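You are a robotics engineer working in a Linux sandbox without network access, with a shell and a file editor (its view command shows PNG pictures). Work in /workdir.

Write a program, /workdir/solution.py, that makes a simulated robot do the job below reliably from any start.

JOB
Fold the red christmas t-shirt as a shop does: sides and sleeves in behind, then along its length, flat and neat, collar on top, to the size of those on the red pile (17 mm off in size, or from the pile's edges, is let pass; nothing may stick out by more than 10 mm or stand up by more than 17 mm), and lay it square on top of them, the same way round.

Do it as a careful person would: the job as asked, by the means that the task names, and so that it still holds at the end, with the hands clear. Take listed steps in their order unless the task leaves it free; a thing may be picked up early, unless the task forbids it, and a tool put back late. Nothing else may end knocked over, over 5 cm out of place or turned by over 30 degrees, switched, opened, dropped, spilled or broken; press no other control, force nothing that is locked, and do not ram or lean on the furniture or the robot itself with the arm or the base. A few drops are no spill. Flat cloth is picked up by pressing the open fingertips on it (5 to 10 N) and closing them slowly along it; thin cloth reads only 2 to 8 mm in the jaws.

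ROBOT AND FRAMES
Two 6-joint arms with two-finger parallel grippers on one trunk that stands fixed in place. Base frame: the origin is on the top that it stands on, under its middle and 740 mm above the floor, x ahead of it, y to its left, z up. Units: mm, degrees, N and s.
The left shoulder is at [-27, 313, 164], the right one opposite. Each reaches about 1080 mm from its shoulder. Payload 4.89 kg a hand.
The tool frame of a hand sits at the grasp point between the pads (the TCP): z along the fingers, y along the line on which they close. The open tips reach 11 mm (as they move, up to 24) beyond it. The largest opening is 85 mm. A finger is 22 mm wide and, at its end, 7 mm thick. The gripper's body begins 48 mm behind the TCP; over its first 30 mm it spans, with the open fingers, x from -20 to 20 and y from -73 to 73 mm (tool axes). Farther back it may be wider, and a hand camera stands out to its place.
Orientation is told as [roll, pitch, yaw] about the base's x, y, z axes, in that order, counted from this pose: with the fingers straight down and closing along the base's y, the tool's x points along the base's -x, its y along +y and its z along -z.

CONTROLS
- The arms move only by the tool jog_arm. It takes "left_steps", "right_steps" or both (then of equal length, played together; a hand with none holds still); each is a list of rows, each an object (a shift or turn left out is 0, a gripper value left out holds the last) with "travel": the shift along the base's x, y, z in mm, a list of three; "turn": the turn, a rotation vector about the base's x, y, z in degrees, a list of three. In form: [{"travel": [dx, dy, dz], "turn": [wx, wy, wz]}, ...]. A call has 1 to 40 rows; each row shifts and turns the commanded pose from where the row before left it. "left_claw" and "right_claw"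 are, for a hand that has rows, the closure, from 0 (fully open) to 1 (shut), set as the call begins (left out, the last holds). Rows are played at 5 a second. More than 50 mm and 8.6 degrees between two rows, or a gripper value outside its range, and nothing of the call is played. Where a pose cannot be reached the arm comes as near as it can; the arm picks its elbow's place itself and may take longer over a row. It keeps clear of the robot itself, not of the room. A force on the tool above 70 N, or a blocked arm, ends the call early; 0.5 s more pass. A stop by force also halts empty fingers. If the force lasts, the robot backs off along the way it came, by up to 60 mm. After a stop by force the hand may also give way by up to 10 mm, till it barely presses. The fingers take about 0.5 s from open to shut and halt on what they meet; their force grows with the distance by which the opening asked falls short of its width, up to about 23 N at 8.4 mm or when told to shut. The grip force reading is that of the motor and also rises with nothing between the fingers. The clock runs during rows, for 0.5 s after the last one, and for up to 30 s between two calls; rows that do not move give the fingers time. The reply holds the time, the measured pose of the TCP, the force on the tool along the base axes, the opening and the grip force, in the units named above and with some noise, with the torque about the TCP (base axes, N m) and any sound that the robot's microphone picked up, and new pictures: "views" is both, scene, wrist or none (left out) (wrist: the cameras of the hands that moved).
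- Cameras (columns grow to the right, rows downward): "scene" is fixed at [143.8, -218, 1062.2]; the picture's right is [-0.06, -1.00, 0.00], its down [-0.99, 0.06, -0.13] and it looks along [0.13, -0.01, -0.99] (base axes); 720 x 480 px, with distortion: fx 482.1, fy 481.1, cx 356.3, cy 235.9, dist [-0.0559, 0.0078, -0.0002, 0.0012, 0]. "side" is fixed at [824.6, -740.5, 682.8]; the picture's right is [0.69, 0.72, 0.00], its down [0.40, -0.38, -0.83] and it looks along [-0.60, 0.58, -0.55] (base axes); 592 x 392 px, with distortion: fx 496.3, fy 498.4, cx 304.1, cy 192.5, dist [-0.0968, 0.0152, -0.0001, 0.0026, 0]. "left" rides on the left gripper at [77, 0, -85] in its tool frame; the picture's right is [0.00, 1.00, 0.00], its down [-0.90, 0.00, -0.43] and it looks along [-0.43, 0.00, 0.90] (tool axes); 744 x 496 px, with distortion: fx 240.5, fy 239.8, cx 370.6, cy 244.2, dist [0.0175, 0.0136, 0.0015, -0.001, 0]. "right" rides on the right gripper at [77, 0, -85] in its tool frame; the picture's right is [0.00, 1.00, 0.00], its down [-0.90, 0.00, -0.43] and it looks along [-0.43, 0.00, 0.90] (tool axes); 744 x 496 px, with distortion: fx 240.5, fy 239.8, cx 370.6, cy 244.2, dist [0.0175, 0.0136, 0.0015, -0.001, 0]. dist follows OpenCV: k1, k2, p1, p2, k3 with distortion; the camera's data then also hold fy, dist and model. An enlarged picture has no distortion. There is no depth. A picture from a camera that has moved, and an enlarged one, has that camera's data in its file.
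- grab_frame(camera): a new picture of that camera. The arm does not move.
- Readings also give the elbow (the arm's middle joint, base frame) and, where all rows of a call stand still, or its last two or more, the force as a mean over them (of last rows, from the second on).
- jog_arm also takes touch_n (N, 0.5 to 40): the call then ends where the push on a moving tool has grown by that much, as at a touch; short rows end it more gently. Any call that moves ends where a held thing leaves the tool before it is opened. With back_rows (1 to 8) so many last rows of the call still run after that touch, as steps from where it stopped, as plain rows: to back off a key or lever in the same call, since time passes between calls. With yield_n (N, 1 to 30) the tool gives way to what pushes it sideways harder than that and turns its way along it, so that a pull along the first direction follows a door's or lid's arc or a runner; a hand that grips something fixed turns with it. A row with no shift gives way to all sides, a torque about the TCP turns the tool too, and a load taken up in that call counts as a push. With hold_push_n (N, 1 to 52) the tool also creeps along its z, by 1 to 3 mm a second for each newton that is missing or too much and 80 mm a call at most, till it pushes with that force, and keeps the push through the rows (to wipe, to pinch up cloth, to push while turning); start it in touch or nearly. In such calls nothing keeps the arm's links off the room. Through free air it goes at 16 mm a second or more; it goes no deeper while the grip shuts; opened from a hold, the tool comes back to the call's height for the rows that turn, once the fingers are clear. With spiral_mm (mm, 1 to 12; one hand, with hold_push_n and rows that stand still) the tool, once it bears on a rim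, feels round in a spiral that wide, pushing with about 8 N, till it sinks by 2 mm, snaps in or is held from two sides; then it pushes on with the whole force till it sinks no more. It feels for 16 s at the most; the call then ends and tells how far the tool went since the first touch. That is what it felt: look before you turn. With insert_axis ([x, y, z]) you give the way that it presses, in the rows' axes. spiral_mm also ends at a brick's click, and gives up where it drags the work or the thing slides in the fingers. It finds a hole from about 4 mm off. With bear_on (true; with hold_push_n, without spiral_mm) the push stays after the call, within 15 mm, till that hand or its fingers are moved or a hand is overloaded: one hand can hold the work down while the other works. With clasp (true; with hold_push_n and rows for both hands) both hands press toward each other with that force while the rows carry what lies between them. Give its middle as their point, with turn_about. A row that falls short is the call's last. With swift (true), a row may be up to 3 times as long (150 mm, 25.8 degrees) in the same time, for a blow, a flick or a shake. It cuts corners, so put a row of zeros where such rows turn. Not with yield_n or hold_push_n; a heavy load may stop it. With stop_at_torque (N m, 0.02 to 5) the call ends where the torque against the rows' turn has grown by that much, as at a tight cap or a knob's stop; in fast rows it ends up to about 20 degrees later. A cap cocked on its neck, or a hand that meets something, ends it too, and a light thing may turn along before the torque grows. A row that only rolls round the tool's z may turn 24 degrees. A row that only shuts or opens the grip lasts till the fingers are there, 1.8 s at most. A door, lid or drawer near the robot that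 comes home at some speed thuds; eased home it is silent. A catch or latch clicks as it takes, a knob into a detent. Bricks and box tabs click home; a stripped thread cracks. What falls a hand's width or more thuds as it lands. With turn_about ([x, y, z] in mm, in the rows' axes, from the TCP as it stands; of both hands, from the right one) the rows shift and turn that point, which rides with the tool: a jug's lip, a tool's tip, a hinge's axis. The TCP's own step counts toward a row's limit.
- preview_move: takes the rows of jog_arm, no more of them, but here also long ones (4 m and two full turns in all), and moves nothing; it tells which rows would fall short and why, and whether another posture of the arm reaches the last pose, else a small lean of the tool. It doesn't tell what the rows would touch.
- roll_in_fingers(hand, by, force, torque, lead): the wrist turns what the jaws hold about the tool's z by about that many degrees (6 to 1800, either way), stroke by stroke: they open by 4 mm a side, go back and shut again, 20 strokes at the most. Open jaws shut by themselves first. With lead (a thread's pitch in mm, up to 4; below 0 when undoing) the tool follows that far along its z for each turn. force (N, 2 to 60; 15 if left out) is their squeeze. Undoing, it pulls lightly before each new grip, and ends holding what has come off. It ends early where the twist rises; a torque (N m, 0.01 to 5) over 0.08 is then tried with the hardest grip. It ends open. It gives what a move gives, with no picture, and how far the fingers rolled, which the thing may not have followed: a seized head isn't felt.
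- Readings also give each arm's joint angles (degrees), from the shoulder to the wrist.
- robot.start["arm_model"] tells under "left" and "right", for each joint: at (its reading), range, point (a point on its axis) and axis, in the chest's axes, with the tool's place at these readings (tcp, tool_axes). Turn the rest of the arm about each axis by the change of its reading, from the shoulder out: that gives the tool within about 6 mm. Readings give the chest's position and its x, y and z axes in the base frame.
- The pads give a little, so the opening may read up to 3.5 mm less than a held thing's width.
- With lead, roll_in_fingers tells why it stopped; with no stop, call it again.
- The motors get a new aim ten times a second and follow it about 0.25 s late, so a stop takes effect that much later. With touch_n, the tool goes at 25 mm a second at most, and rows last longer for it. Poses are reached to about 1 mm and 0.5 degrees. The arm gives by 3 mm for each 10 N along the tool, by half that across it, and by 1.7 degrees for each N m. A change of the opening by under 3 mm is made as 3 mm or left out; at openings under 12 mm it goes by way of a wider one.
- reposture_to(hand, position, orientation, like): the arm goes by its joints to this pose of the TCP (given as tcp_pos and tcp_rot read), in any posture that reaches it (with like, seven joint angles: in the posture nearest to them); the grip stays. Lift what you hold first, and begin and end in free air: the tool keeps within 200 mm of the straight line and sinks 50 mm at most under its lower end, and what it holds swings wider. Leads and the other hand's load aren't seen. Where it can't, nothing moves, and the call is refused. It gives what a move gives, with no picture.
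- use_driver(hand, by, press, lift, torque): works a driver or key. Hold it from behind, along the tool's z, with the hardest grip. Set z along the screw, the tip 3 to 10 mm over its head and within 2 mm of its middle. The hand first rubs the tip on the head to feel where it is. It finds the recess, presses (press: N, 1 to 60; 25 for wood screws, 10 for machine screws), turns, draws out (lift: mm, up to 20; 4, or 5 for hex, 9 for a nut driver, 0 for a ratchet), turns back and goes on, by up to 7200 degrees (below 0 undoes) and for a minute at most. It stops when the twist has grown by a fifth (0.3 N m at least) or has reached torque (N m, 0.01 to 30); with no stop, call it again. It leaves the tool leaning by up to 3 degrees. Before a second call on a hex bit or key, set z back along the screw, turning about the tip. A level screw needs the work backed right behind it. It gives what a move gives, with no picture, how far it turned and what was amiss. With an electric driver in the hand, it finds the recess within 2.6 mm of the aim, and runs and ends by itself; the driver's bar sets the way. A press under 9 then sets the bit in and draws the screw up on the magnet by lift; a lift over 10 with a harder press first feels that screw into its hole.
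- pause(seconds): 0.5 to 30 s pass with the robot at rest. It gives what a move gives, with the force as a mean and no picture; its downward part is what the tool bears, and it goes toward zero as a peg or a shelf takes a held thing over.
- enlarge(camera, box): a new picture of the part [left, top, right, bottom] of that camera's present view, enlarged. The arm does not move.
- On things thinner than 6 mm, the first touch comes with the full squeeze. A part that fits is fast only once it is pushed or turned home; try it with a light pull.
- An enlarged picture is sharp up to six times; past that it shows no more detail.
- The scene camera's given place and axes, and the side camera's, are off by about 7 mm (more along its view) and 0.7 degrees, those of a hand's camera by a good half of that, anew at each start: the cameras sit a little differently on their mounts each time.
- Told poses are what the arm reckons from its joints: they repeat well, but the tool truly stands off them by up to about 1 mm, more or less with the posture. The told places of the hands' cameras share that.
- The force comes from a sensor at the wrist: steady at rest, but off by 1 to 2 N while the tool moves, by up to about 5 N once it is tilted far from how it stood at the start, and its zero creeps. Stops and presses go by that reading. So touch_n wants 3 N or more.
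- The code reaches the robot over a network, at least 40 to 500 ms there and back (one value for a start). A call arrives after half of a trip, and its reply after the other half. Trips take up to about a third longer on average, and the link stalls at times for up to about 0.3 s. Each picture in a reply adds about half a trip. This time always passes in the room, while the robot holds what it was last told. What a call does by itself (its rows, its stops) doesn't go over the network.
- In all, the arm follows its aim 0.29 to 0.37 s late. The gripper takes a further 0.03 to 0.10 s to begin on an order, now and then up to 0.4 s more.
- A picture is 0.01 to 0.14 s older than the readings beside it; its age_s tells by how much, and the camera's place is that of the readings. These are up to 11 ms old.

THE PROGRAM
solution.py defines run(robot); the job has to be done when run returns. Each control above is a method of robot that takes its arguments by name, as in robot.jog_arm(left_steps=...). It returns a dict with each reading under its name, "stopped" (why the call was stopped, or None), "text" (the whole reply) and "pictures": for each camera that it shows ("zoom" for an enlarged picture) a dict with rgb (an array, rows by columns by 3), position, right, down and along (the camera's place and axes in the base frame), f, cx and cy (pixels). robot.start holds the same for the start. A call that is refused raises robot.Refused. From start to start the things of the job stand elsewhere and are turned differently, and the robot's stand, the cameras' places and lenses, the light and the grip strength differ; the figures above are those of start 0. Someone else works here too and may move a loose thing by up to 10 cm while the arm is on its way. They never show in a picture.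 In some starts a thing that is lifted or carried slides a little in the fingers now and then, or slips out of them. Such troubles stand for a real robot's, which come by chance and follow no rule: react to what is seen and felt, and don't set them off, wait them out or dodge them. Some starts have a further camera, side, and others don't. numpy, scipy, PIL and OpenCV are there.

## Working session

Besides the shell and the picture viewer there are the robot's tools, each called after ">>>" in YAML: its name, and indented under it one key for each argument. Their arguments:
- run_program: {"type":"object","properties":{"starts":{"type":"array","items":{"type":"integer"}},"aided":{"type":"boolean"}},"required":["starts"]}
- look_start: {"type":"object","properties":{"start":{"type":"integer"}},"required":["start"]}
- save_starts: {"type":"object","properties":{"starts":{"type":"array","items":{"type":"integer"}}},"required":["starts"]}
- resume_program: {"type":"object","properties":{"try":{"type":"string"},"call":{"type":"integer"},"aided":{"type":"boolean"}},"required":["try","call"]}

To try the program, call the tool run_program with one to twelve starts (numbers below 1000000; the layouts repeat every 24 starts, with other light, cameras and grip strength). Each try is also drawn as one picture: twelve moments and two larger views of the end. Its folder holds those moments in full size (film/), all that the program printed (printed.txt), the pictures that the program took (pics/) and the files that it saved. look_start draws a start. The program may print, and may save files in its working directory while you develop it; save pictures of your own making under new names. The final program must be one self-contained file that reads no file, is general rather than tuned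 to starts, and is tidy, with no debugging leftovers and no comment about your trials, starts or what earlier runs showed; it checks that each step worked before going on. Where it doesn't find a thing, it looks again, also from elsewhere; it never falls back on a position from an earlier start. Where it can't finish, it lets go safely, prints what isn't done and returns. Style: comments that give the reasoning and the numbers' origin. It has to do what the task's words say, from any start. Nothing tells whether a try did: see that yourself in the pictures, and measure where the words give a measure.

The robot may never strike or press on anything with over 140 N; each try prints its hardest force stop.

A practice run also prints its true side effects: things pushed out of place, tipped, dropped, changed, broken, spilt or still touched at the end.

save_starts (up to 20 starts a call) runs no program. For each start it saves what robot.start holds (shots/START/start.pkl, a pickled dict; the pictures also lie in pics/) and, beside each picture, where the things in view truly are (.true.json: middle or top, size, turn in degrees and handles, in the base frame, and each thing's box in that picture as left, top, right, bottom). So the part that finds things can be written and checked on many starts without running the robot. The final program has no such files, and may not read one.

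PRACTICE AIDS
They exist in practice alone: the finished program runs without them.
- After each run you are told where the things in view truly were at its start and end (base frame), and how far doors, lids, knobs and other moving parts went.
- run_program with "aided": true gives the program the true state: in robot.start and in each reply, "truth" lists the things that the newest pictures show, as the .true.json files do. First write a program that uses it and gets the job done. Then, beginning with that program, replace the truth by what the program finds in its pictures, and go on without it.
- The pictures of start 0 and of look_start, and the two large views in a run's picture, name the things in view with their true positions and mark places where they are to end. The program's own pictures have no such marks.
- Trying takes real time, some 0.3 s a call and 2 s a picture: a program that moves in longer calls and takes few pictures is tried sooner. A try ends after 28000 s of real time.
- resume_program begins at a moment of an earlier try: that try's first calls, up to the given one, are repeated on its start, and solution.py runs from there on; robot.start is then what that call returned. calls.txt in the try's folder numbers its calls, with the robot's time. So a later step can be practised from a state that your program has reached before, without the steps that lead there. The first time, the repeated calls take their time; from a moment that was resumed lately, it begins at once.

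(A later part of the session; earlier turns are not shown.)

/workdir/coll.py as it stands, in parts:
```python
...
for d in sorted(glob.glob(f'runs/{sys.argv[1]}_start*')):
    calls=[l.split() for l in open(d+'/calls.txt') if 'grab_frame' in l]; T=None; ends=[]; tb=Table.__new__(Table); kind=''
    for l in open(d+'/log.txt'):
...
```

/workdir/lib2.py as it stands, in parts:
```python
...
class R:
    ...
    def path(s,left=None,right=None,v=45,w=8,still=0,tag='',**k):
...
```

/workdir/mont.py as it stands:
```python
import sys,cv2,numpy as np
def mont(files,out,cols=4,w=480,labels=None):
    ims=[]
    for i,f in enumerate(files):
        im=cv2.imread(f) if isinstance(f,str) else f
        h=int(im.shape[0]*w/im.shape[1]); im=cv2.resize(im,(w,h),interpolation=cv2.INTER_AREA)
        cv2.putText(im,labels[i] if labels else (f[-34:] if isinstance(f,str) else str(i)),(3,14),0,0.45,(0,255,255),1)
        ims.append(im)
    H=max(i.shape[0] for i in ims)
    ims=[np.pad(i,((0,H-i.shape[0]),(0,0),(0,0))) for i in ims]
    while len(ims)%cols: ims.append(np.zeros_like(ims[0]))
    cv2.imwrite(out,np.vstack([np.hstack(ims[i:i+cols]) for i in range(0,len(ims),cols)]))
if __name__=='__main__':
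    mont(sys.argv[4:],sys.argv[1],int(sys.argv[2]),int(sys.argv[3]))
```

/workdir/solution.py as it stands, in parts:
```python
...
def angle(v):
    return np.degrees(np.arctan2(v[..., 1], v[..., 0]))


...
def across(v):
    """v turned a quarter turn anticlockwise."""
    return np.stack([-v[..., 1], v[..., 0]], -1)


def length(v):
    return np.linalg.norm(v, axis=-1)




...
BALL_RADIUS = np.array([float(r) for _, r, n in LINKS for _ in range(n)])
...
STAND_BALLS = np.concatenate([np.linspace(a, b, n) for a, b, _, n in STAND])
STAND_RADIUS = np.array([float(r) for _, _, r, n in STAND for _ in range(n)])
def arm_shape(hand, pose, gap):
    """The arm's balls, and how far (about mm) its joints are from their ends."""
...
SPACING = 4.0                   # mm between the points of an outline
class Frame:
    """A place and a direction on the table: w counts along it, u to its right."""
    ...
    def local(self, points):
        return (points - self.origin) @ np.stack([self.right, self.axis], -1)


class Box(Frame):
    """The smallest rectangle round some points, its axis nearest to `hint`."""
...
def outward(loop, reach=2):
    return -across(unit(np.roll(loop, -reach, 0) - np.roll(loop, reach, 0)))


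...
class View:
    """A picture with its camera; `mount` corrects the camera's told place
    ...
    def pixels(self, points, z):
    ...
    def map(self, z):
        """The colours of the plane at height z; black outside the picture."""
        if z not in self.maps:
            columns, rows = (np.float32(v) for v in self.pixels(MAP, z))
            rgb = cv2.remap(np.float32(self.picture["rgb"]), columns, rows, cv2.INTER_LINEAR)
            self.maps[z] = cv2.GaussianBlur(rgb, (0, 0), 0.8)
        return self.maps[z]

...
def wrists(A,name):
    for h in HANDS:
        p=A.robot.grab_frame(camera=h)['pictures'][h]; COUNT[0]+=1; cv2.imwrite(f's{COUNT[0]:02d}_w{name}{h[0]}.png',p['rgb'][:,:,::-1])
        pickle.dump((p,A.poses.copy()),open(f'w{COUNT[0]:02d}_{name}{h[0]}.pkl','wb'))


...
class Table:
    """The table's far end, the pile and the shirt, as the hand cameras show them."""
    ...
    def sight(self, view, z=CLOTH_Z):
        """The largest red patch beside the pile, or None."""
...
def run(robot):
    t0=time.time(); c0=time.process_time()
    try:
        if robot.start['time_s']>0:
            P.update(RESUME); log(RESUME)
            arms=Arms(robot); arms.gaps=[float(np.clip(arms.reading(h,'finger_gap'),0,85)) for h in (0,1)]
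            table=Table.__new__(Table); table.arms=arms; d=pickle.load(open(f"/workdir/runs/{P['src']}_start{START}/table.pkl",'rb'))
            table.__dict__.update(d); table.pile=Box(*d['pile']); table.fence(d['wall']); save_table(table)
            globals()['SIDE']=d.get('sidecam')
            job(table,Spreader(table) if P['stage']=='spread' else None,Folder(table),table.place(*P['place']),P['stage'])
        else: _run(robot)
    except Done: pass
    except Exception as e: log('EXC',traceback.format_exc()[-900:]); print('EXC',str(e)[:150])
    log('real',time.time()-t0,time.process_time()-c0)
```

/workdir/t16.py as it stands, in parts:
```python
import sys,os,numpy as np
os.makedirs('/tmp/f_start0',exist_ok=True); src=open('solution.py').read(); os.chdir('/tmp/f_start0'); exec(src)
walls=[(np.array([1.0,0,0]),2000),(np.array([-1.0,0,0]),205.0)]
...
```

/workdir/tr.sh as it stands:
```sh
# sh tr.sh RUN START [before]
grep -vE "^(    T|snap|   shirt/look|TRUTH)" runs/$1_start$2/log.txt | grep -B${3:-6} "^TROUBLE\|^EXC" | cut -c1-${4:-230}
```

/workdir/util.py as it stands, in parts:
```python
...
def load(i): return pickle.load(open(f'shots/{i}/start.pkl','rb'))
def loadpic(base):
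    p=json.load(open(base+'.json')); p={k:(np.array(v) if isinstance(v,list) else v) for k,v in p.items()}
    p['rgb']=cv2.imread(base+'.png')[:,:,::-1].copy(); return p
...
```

```bash
cd /workdir; cp -r src src_020; cat > ds.py <<'EOF'
"""replay the pictures of earlier runs: records(run, names) yields dicts with .sight"""
import sys,os,re,glob,json,pickle,numpy as np
os.makedirs('/tmp/f_start0',exist_ok=True); _src=open('/workdir/solution.py').read(); os.chdir('/tmp/f_start0'); exec(_src); os.chdir('/workdir')
from util import loadpic
from mont import mont
def log(*a): pass
def snap_sight(s): pass
class _A: walls=[]
def table_of(d):
    t=Table.__new__(Table); t.arms=_A(); q=pickle.load(open(d+'/table.pkl','rb')); t.__dict__.update(q); t.pile=Box(*q['pile']); return t
ZS=dict(shirt=3.,half=3.,strip=6.,packet=14.,tail=3.)
def records(run,names,starts=None):
    for d in sorted(glob.glob(f'/workdir/runs/{run}_start*'),key=lambda s:int(s.split('start')[-1])):
        k=int(d.split('start')[-1])
        if starts and k not in starts or not os.path.exists(d+'/table.pkl'): continue
        t=table_of(d); calls=[l.split() for l in open(d+'/calls.txt')]; calls=[(int(c[0]),float(c[1]),c[3]) for c in calls if c and c[0].isdigit()]
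        last=None; truth=None; flat=-np.inf; hist=[]; L=open(d+'/log.txt').read().split('\n')
        for n,l in enumerate(L):
            m=re.match(r'   (\S+) ([\d.]+) \| (\[.*?\]) F.*?\] ([\d.]+)/\S+ \| (\[.*?\]) F.*?\] ([\d.]+)/',l)
            if m: last=dict(what=m[1],t=float(m[2]),poses=np.array([eval(m[3]),eval(m[5])],float),gaps=(float(m[4]),float(m[6]))); hist.append(last)
            if l.startswith('    T '): truth=np.array(eval(l[6:l.index(']]')+2]),float)
            if l.startswith('laid'): flat=float(l.split()[1])+10
            if l.startswith('spread'): flat=-np.inf
            m=re.match(r'snap (\d+) (\w+)',l)
            if m and m[2] in names:
                c=[c for c in calls if c[1]>last['t']-.01 and c[2]=='grab_frame'][0][0]
                f=glob.glob(f'{d}/pics/{c+1:03d}_*t.png')
                if not f: continue
                h=int('right' in f[0]); balls=np.concatenate([arm_shape(a,last['poses'][a],last['gaps'][a])[0] for a in (0,1)]+[STAND_BALLS])
                v=View(loadpic(f[0][:-4]),t.mounts[h],balls,.8*np.r_[BALL_RADIUS,BALL_RADIUS,STAND_RADIUS])
                yield dict(k=k,n=int(m[1]),name=m[2],table=t,view=v,sight=t.sight(v,ZS[m[2]]) if m[2] in ZS else None,truth=truth,flat=flat,hist=list(hist),after=L[n+1:n+60],dir=d)
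def draw(view,z,c,half,lines=(),dots=(),n=400,gain=1):
    s=2*half/n; g=np.stack(np.meshgrid(c[0]+half-s*np.arange(n),c[1]+half-s*np.arange(n),indexing='ij'),-1)
    im=cv2.remap(view.picture['rgb'],*(np.float32(v) for v in view.pixels(g,z)),cv2.INTER_CUBIC)[:,:,::-1].copy(); im=np.uint8(np.clip(im*float(gain),0,255))
    px=lambda p:np.round((np.array(c)+half-p)/s)[...,::-1].astype(np.int32)
    for l in lines: cv2.polylines(im,[px(np.array(l))],len(l)>2,(255,255,0))
    for p,col,r in dots: cv2.circle(im,tuple(map(int,px(p))),r,col,-1)
    return im
EOF
cat > t17.py <<'EOF'
from ds import *
def hem(self):
    """The tips at both ends of a straight edge as long as the hem, from which the outline runs off squarely; or None."""
    line,count=self.outline,len(self.outline)
    chord=(np.roll(line,8,0)+np.roll(line,-8,0))/2
    sharp=((line-chord)*outward(line)).sum(1)
    corners=np.flatnonzero((sharp==ndimage.maximum_filter1d(sharp,13,mode="wrap"))&(sharp>7))
    found=[]
    for i,j in itertools.permutations(corners,2):
        between=line[np.arange(i,i+(j-i)%count)%count]
        frame=Frame(line[i],across(line[j]-line[i]))
        width=length(line[j]-line[i])
        if not 265<width<345 or len(between)*SPACING>width+45: continue
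        bow=np.abs(frame.local(between)[:,1]).max()
        sides=[frame.local(line[k%count]) for k in (i-np.arange(8,26),j+np.arange(8,26))]
        slant=max(np.abs(angle(s[-1]-s[0])-90) for s in sides)
        rough=max(np.ptp(s[:,0]-np.linspace(s[0,0],s[-1,0],len(s))) for s in sides)
        w=sides[1][:,0].mean()-sides[0][:,0].mean()
        found.append((bow+slant+rough,bow,slant,rough,w,i,j))
    return min(found) if found else None
ims=[];L=[]
for run in ('019','020'):
  for r in records(run,['shirt']):
    s=r['sight']; f=hem(s); T=r['truth'][:2,:2]
    ok=f and max(length(T-s.outline[i]).min() for i in f[5:])<45
    acc=[l for l in r['after'] if l.startswith('spread')]; acc=acc and acc[0].count('[True, True')
    if f and r['flat']>0 or f and not ok:
        print(run,r['k'],r['n'],'ok' if ok else 'FALSE',acc,np.round(f[:5]).tolist())
        ims.append(draw(s.view,3,s.middle,280,dots=[(s.outline[i],(0,255,0),6) for i in f[5:]]+[(p,(0,255,255),4) for p in T])); L.append(f"{run} {r['k']} {r['n']} {np.round(f[1:4]).astype(int)}")
mont(ims,'v/m.png',10,200,L)
EOF
python3 t17.py
```

```text
019 8 6 FALSE 0 [108.0, 40.0, 65.0, 3.0, 364.0]
019 14 5 FALSE 1 [81.0, 41.0, 38.0, 2.0, 350.0]
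020 0 6 FALSE 1 [9.0, 6.0, 2.0, 1.0, 321.0]
020 3 5 FALSE 1 [96.0, 43.0, 41.0, 12.0, 343.0]
020 10 2 FALSE 0 [107.0, 64.0, 27.0, 16.0, 203.0]
020 10 6 FALSE 1 [15.0, 10.0, 3.0, 2.0, 316.0]
020 19 15 FALSE 1 [14.0, 6.0, 7.0, 1.0, 311.0]
```

View /workdir/v/m.png

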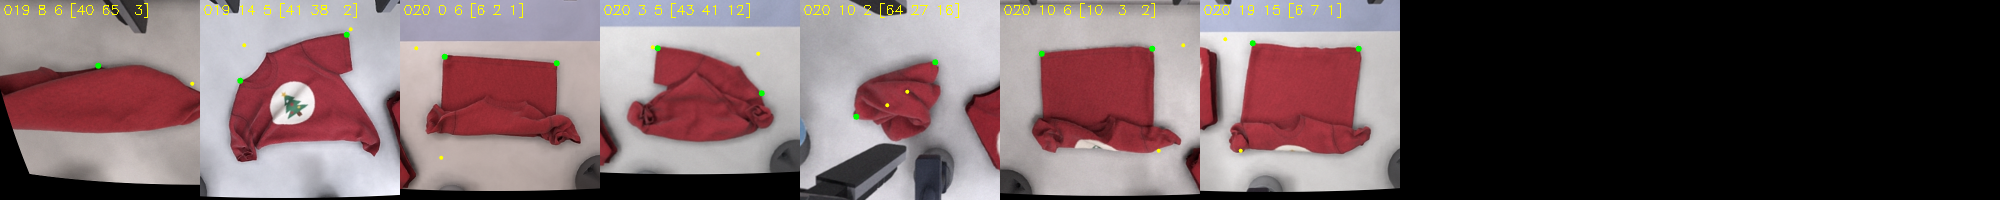

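```bash
cd /workdir; python3 - <<'EOF'
s=open('ds.py').read()
s=s.replace("f=glob.glob(f'{d}/pics/{c+1:03d}_*t.png')","f=sorted(q for q in glob.glob(f'{d}/pics/*.png') if '/000_' not in q and 'zoom' not in q)[[q[0] for q in calls if q[2]=='grab_frame'].index(c):][:1]")
open('ds.py','w').write(s)
EOF
ls runs/019_start20/pics | grep png | tr '\n' ' '; grep -c grab_frame runs/019_start20/calls.txt; python3 t17.py
```

```text
000_left.png 000_right.png 000_scene.png 000_side.png 006_left.png 009_right.png 013_left.png 017_left.png 020_left.png 024_left.png 028_right.png 031_right.png 035_right.png 038_right.png 042_right.png 046_left.png 049_left.png 059_right.png 079_left.png 098_left.png 116_left.png 135_left.png 147_left.png 161_left.png 162_zoom.png 176_right.png 180_left.png 181_zoom.png 191_zoom.png 199_right.png 200_scene.png 201_zoom.png 24
019 0 2 FALSE 0 [105.0, 65.0, 22.0, 18.0, 203.0]
019 0 4 FALSE 0 [53.0, 14.0, 35.0, 4.0, 263.0]
019 0 7 ok 1 [12.0, 9.0, 1.0, 2.0, 321.0]
019 1 2 FALSE 0 [102.0, 62.0, 23.0, 18.0, 198.0]
019 2 2 FALSE 0 [105.0, 63.0, 24.0, 17.0, 205.0]
019 2 6 FALSE 0 [168.0, 60.0, 99.0, 8.0, 222.0]
019 2 10 ok 1 [11.0, 7.0, 4.0, 1.0, 320.0]
019 4 4 FALSE 0 [97.0, 29.0, 57.0, 11.0, 318.0]
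019 7 6 FALSE 0 [95.0, 21.0, 53.0, 21.0, 369.0]
019 7 8 FALSE 0 [143.0, 39.0, 103.0, 1.0, 364.0]
019 7 10 FALSE 0 [65.0, 24.0, 32.0, 8.0, 296.0]
019 7 14 FALSE 0 [45.0, 20.0, 5.0, 20.0, 343.0]
019 7 16 ok 0 [13.0, 9.0, 2.0, 2.0, 313.0]
019 7 18 ok 0 [34.0, 14.0, 14.0, 6.0, 314.0]
019 7 20 FALSE 0 [78.0, 10.0, 48.0, 20.0, 361.0]
019 7 21 ok 1 [11.0, 3.0, 6.0, 3.0, 312.0]
019 8 2 FALSE 0 [101.0, 56.0, 25.0, 20.0, 201.0]
019 8 4 FALSE 0 [69.0, 49.0, 17.0, 2.0, 368.0]
019 8 6 FALSE 0 [88.0, 37.0, 45.0, 6.0, 357.0]
019 8 7 ok 1 [11.0, 4.0, 4.0, 4.0, 314.0]
019 9 4 FALSE 0 [76.0, 46.0, 29.0, 1.0, 350.0]
019 9 6 FALSE 0 [78.0, 34.0, 41.0, 4.0, 346.0]
019 9 7 ok 1 [9.0, 5.0, 2.0, 2.0, 309.0]
019 9 19 FALSE 0 [76.0, 16.0, 53.0, 7.0, 352.0]
019 9 21 FALSE 0 [73.0, 36.0, 32.0, 5.0, 334.0]
019 9 22 ok 0 [50.0, 29.0, 20.0, 2.0, 296.0]
019 9 23 ok 0 [50.0, 28.0, 20.0, 3.0, 299.0]
019 9 24 ok 0 [40.0, 24.0, 15.0, 2.0, 304.0]
019 9 25 ok 0 [37.0, 21.0, 15.0, 1.0, 307.0]
019 9 26 ok 0 [36.0, 20.0, 13.0, 2.0, 307.0]
019 9 27 ok 0 [36.0, 20.0, 14.0, 2.0, 307.0]
019 13 2 FALSE 0 [101.0, 54.0, 30.0, 16.0, 207.0]
019 13 4 FALSE 0 [44.0, 27.0, 16.0, 1.0, 247.0]
019 13 8 FALSE 0 [94.0, 29.0, 53.0, 12.0, 356.0]
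019 13 10 ok 1 [14.0, 5.0, 7.0, 2.0, 312.0]
019 14 4 FALSE 0 [81.0, 41.0, 38.0, 2.0, 350.0]
019 14 5 ok 1 [11.0, 4.0, 5.0, 2.0, 316.0]
019 19 2 FALSE 0 [104.0, 63.0, 24.0, 17.0, 203.0]
019 19 4 ok 0 [19.0, 7.0, 8.0, 3.0, 316.0]
019 19 5 ok 1 [17.0, 10.0, 5.0, 2.0, 318.0]
019 19 7 FALSE 0 [69.0, 37.0, 24.0, 8.0, 325.0]
019 19 9 FALSE 0 [79.0, 26.0, 46.0, 7.0, 350.0]
019 19 10 ok 1 [11.0, 6.0, 3.0, 2.0, 309.0]
019 20 4 FALSE 0 [70.0, 41.0, 23.0, 5.0, 343.0]
019 20 5 ok 1 [11.0, 4.0, 5.0, 2.0, 308.0]
019 23 2 FALSE 0 [101.0, 57.0, 26.0, 17.0, 206.0]
019 23 4 FALSE 0 [76.0, 30.0, 23.0, 23.0, 415.0]
019 23 6 FALSE 0 [77.0, 32.0, 43.0, 2.0, 354.0]
019 23 7 ok 1 [13.0, 10.0, 1.0, 3.0, 314.0]
020 0 2 FALSE 0 [106.0, 65.0, 24.0, 17.0, 204.0]
020 0 4 FALSE 0 [76.0, 25.0, 46.0, 5.0, 349.0]
020 0 5 ok 1 [9.0, 6.0, 2.0, 1.0, 321.0]
020 1 2 FALSE 0 [99.0, 60.0, 22.0, 18.0, 199.0]
020 1 6 FALSE 0 [62.0, 18.0, 39.0, 5.0, 290.0]
020 1 8 ok 1 [13.0, 5.0, 6.0, 2.0, 310.0]
020 1 16 FALSE 0 [80.0, 36.0, 36.0, 8.0, 380.0]
020 1 18 FALSE 0 [77.0, 45.0, 16.0, 16.0, 354.0]
020 3 2 FALSE 0 [101.0, 61.0, 23.0, 17.0, 199.0]
020 3 4 FALSE 0 [96.0, 43.0, 41.0, 12.0, 343.0]
020 3 5 ok 1 [13.0, 7.0, 4.0, 2.0, 310.0]
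020 3 15 FALSE 0 [77.0, 16.0, 47.0, 14.0, 401.0]
020 8 2 FALSE 0 [99.0, 57.0, 23.0, 19.0, 201.0]
020 8 4 FALSE 0 [61.0, 41.0, 19.0, 2.0, 363.0]
020 8 6 FALSE 0 [82.0, 39.0, 40.0, 2.0, 354.0]
020 8 7 FALSE 0 [82.0, 35.0, 44.0, 3.0, 358.0]
020 8 9 FALSE 0 [86.0, 47.0, 34.0, 5.0, 345.0]
020 8 10 ok 1 [9.0, 3.0, 4.0, 2.0, 313.0]
020 9 4 ok 1 [37.0, 10.0, 25.0, 2.0, 258.0]
020 9 8 FALSE 0 [84.0, 35.0, 43.0, 6.0, 349.0]
020 9 9 ok 1 [8.0, 3.0, 4.0, 2.0, 315.0]
020 10 2 FALSE 0 [100.0, 57.0, 26.0, 17.0, 205.0]
020 10 4 FALSE 0 [104.0, 44.0, 50.0, 10.0, 340.0]
020 10 5 ok 1 [15.0, 10.0, 3.0, 2.0, 316.0]
020 10 18 FALSE 0 [66.0, 18.0, 44.0, 3.0, 308.0]
020 12 2 FALSE 0 [102.0, 60.0, 24.0, 18.0, 203.0]
020 12 4 FALSE 0 [62.0, 14.0, 34.0, 14.0, 298.0]
020 12 7 ok 0 [11.0, 6.0, 3.0, 2.0, 318.0]
020 12 9 FALSE 0 [100.0, 27.0, 66.0, 7.0, 357.0]
020 12 10 ok 0 [12.0, 7.0, 4.0, 2.0, 319.0]
020 12 12 FALSE 0 [80.0, 28.0, 45.0, 7.0, 353.0]
020 12 13 FALSE 0 [40.0, 8.0, 23.0, 9.0, 308.0]
020 12 15 FALSE 0 [69.0, 42.0, 16.0, 12.0, 311.0]
020 13 2 FALSE 0 [102.0, 59.0, 24.0, 19.0, 201.0]
020 13 4 FALSE 0 [76.0, 24.0, 44.0, 8.0, 346.0]
020 13 5 ok 1 [19.0, 10.0, 6.0, 2.0, 317.0]
020 15 2 FALSE 0 [101.0, 57.0, 27.0, 17.0, 203.0]
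020 15 4 FALSE 1 [57.0, 31.0, 25.0, 2.0, 364.0]
020 15 5 FALSE 0 [29.0, 9.0, 13.0, 8.0, 276.0]
020 15 7 FALSE 1 [40.0, 25.0, 13.0, 2.0, 375.0]
020 15 8 FALSE 0 [73.0, 42.0, 21.0, 10.0, 324.0]
020 15 10 FALSE 0 [63.0, 21.0, 35.0, 7.0, 282.0]
020 15 11 ok 1 [15.0, 12.0, 2.0, 1.0, 315.0]
020 17 4 FALSE 0 [77.0, 39.0, 34.0, 4.0, 346.0]
020 17 5 ok 0 [15.0, 4.0, 10.0, 2.0, 302.0]
020 17 7 FALSE 0 [86.0, 53.0, 18.0, 16.0, 358.0]
020 17 11 FALSE 0 [85.0, 41.0, 39.0, 5.0, 345.0]
020 17 12 FALSE 0 [84.0, 40.0, 40.0, 4.0, 344.0]
020 17 14 ok 1 [15.0, 10.0, 3.0, 3.0, 313.0]
020 17 18 FALSE 0 [92.0, 37.0, 41.0, 14.0, 335.0]
020 19 2 FALSE 0 [107.0, 66.0, 23.0, 18.0, 201.0]
020 19 4 ok 0 [18.0, 9.0, 8.0, 2.0, 318.0]
020 19 5 ok 1 [15.0, 8.0, 5.0, 2.0, 320.0]
020 19 10 FALSE 0 [99.0, 52.0, 21.0, 26.0, 272.0]
020 19 12 FALSE 0 [93.0, 36.0, 51.0, 7.0, 352.0]
020 19 13 ok 1 [14.0, 6.0, 7.0, 1.0, 311.0]
020 22 2 FALSE 0 [103.0, 57.0, 30.0, 16.0, 211.0]
020 22 4 ok 0 [80.0, 43.0, 29.0, 8.0, 230.0]
020 22 6 FALSE 0 [74.0, 34.0, 38.0, 2.0, 353.0]
020 22 7 ok 0 [33.0, 17.0, 14.0, 2.0, 318.0]
020 22 9 ok 1 [81.0, 14.0, 63.0, 4.0, 275.0]
020 22 12 ok 1 [7.0, 4.0, 2.0, 2.0, 326.0]
```

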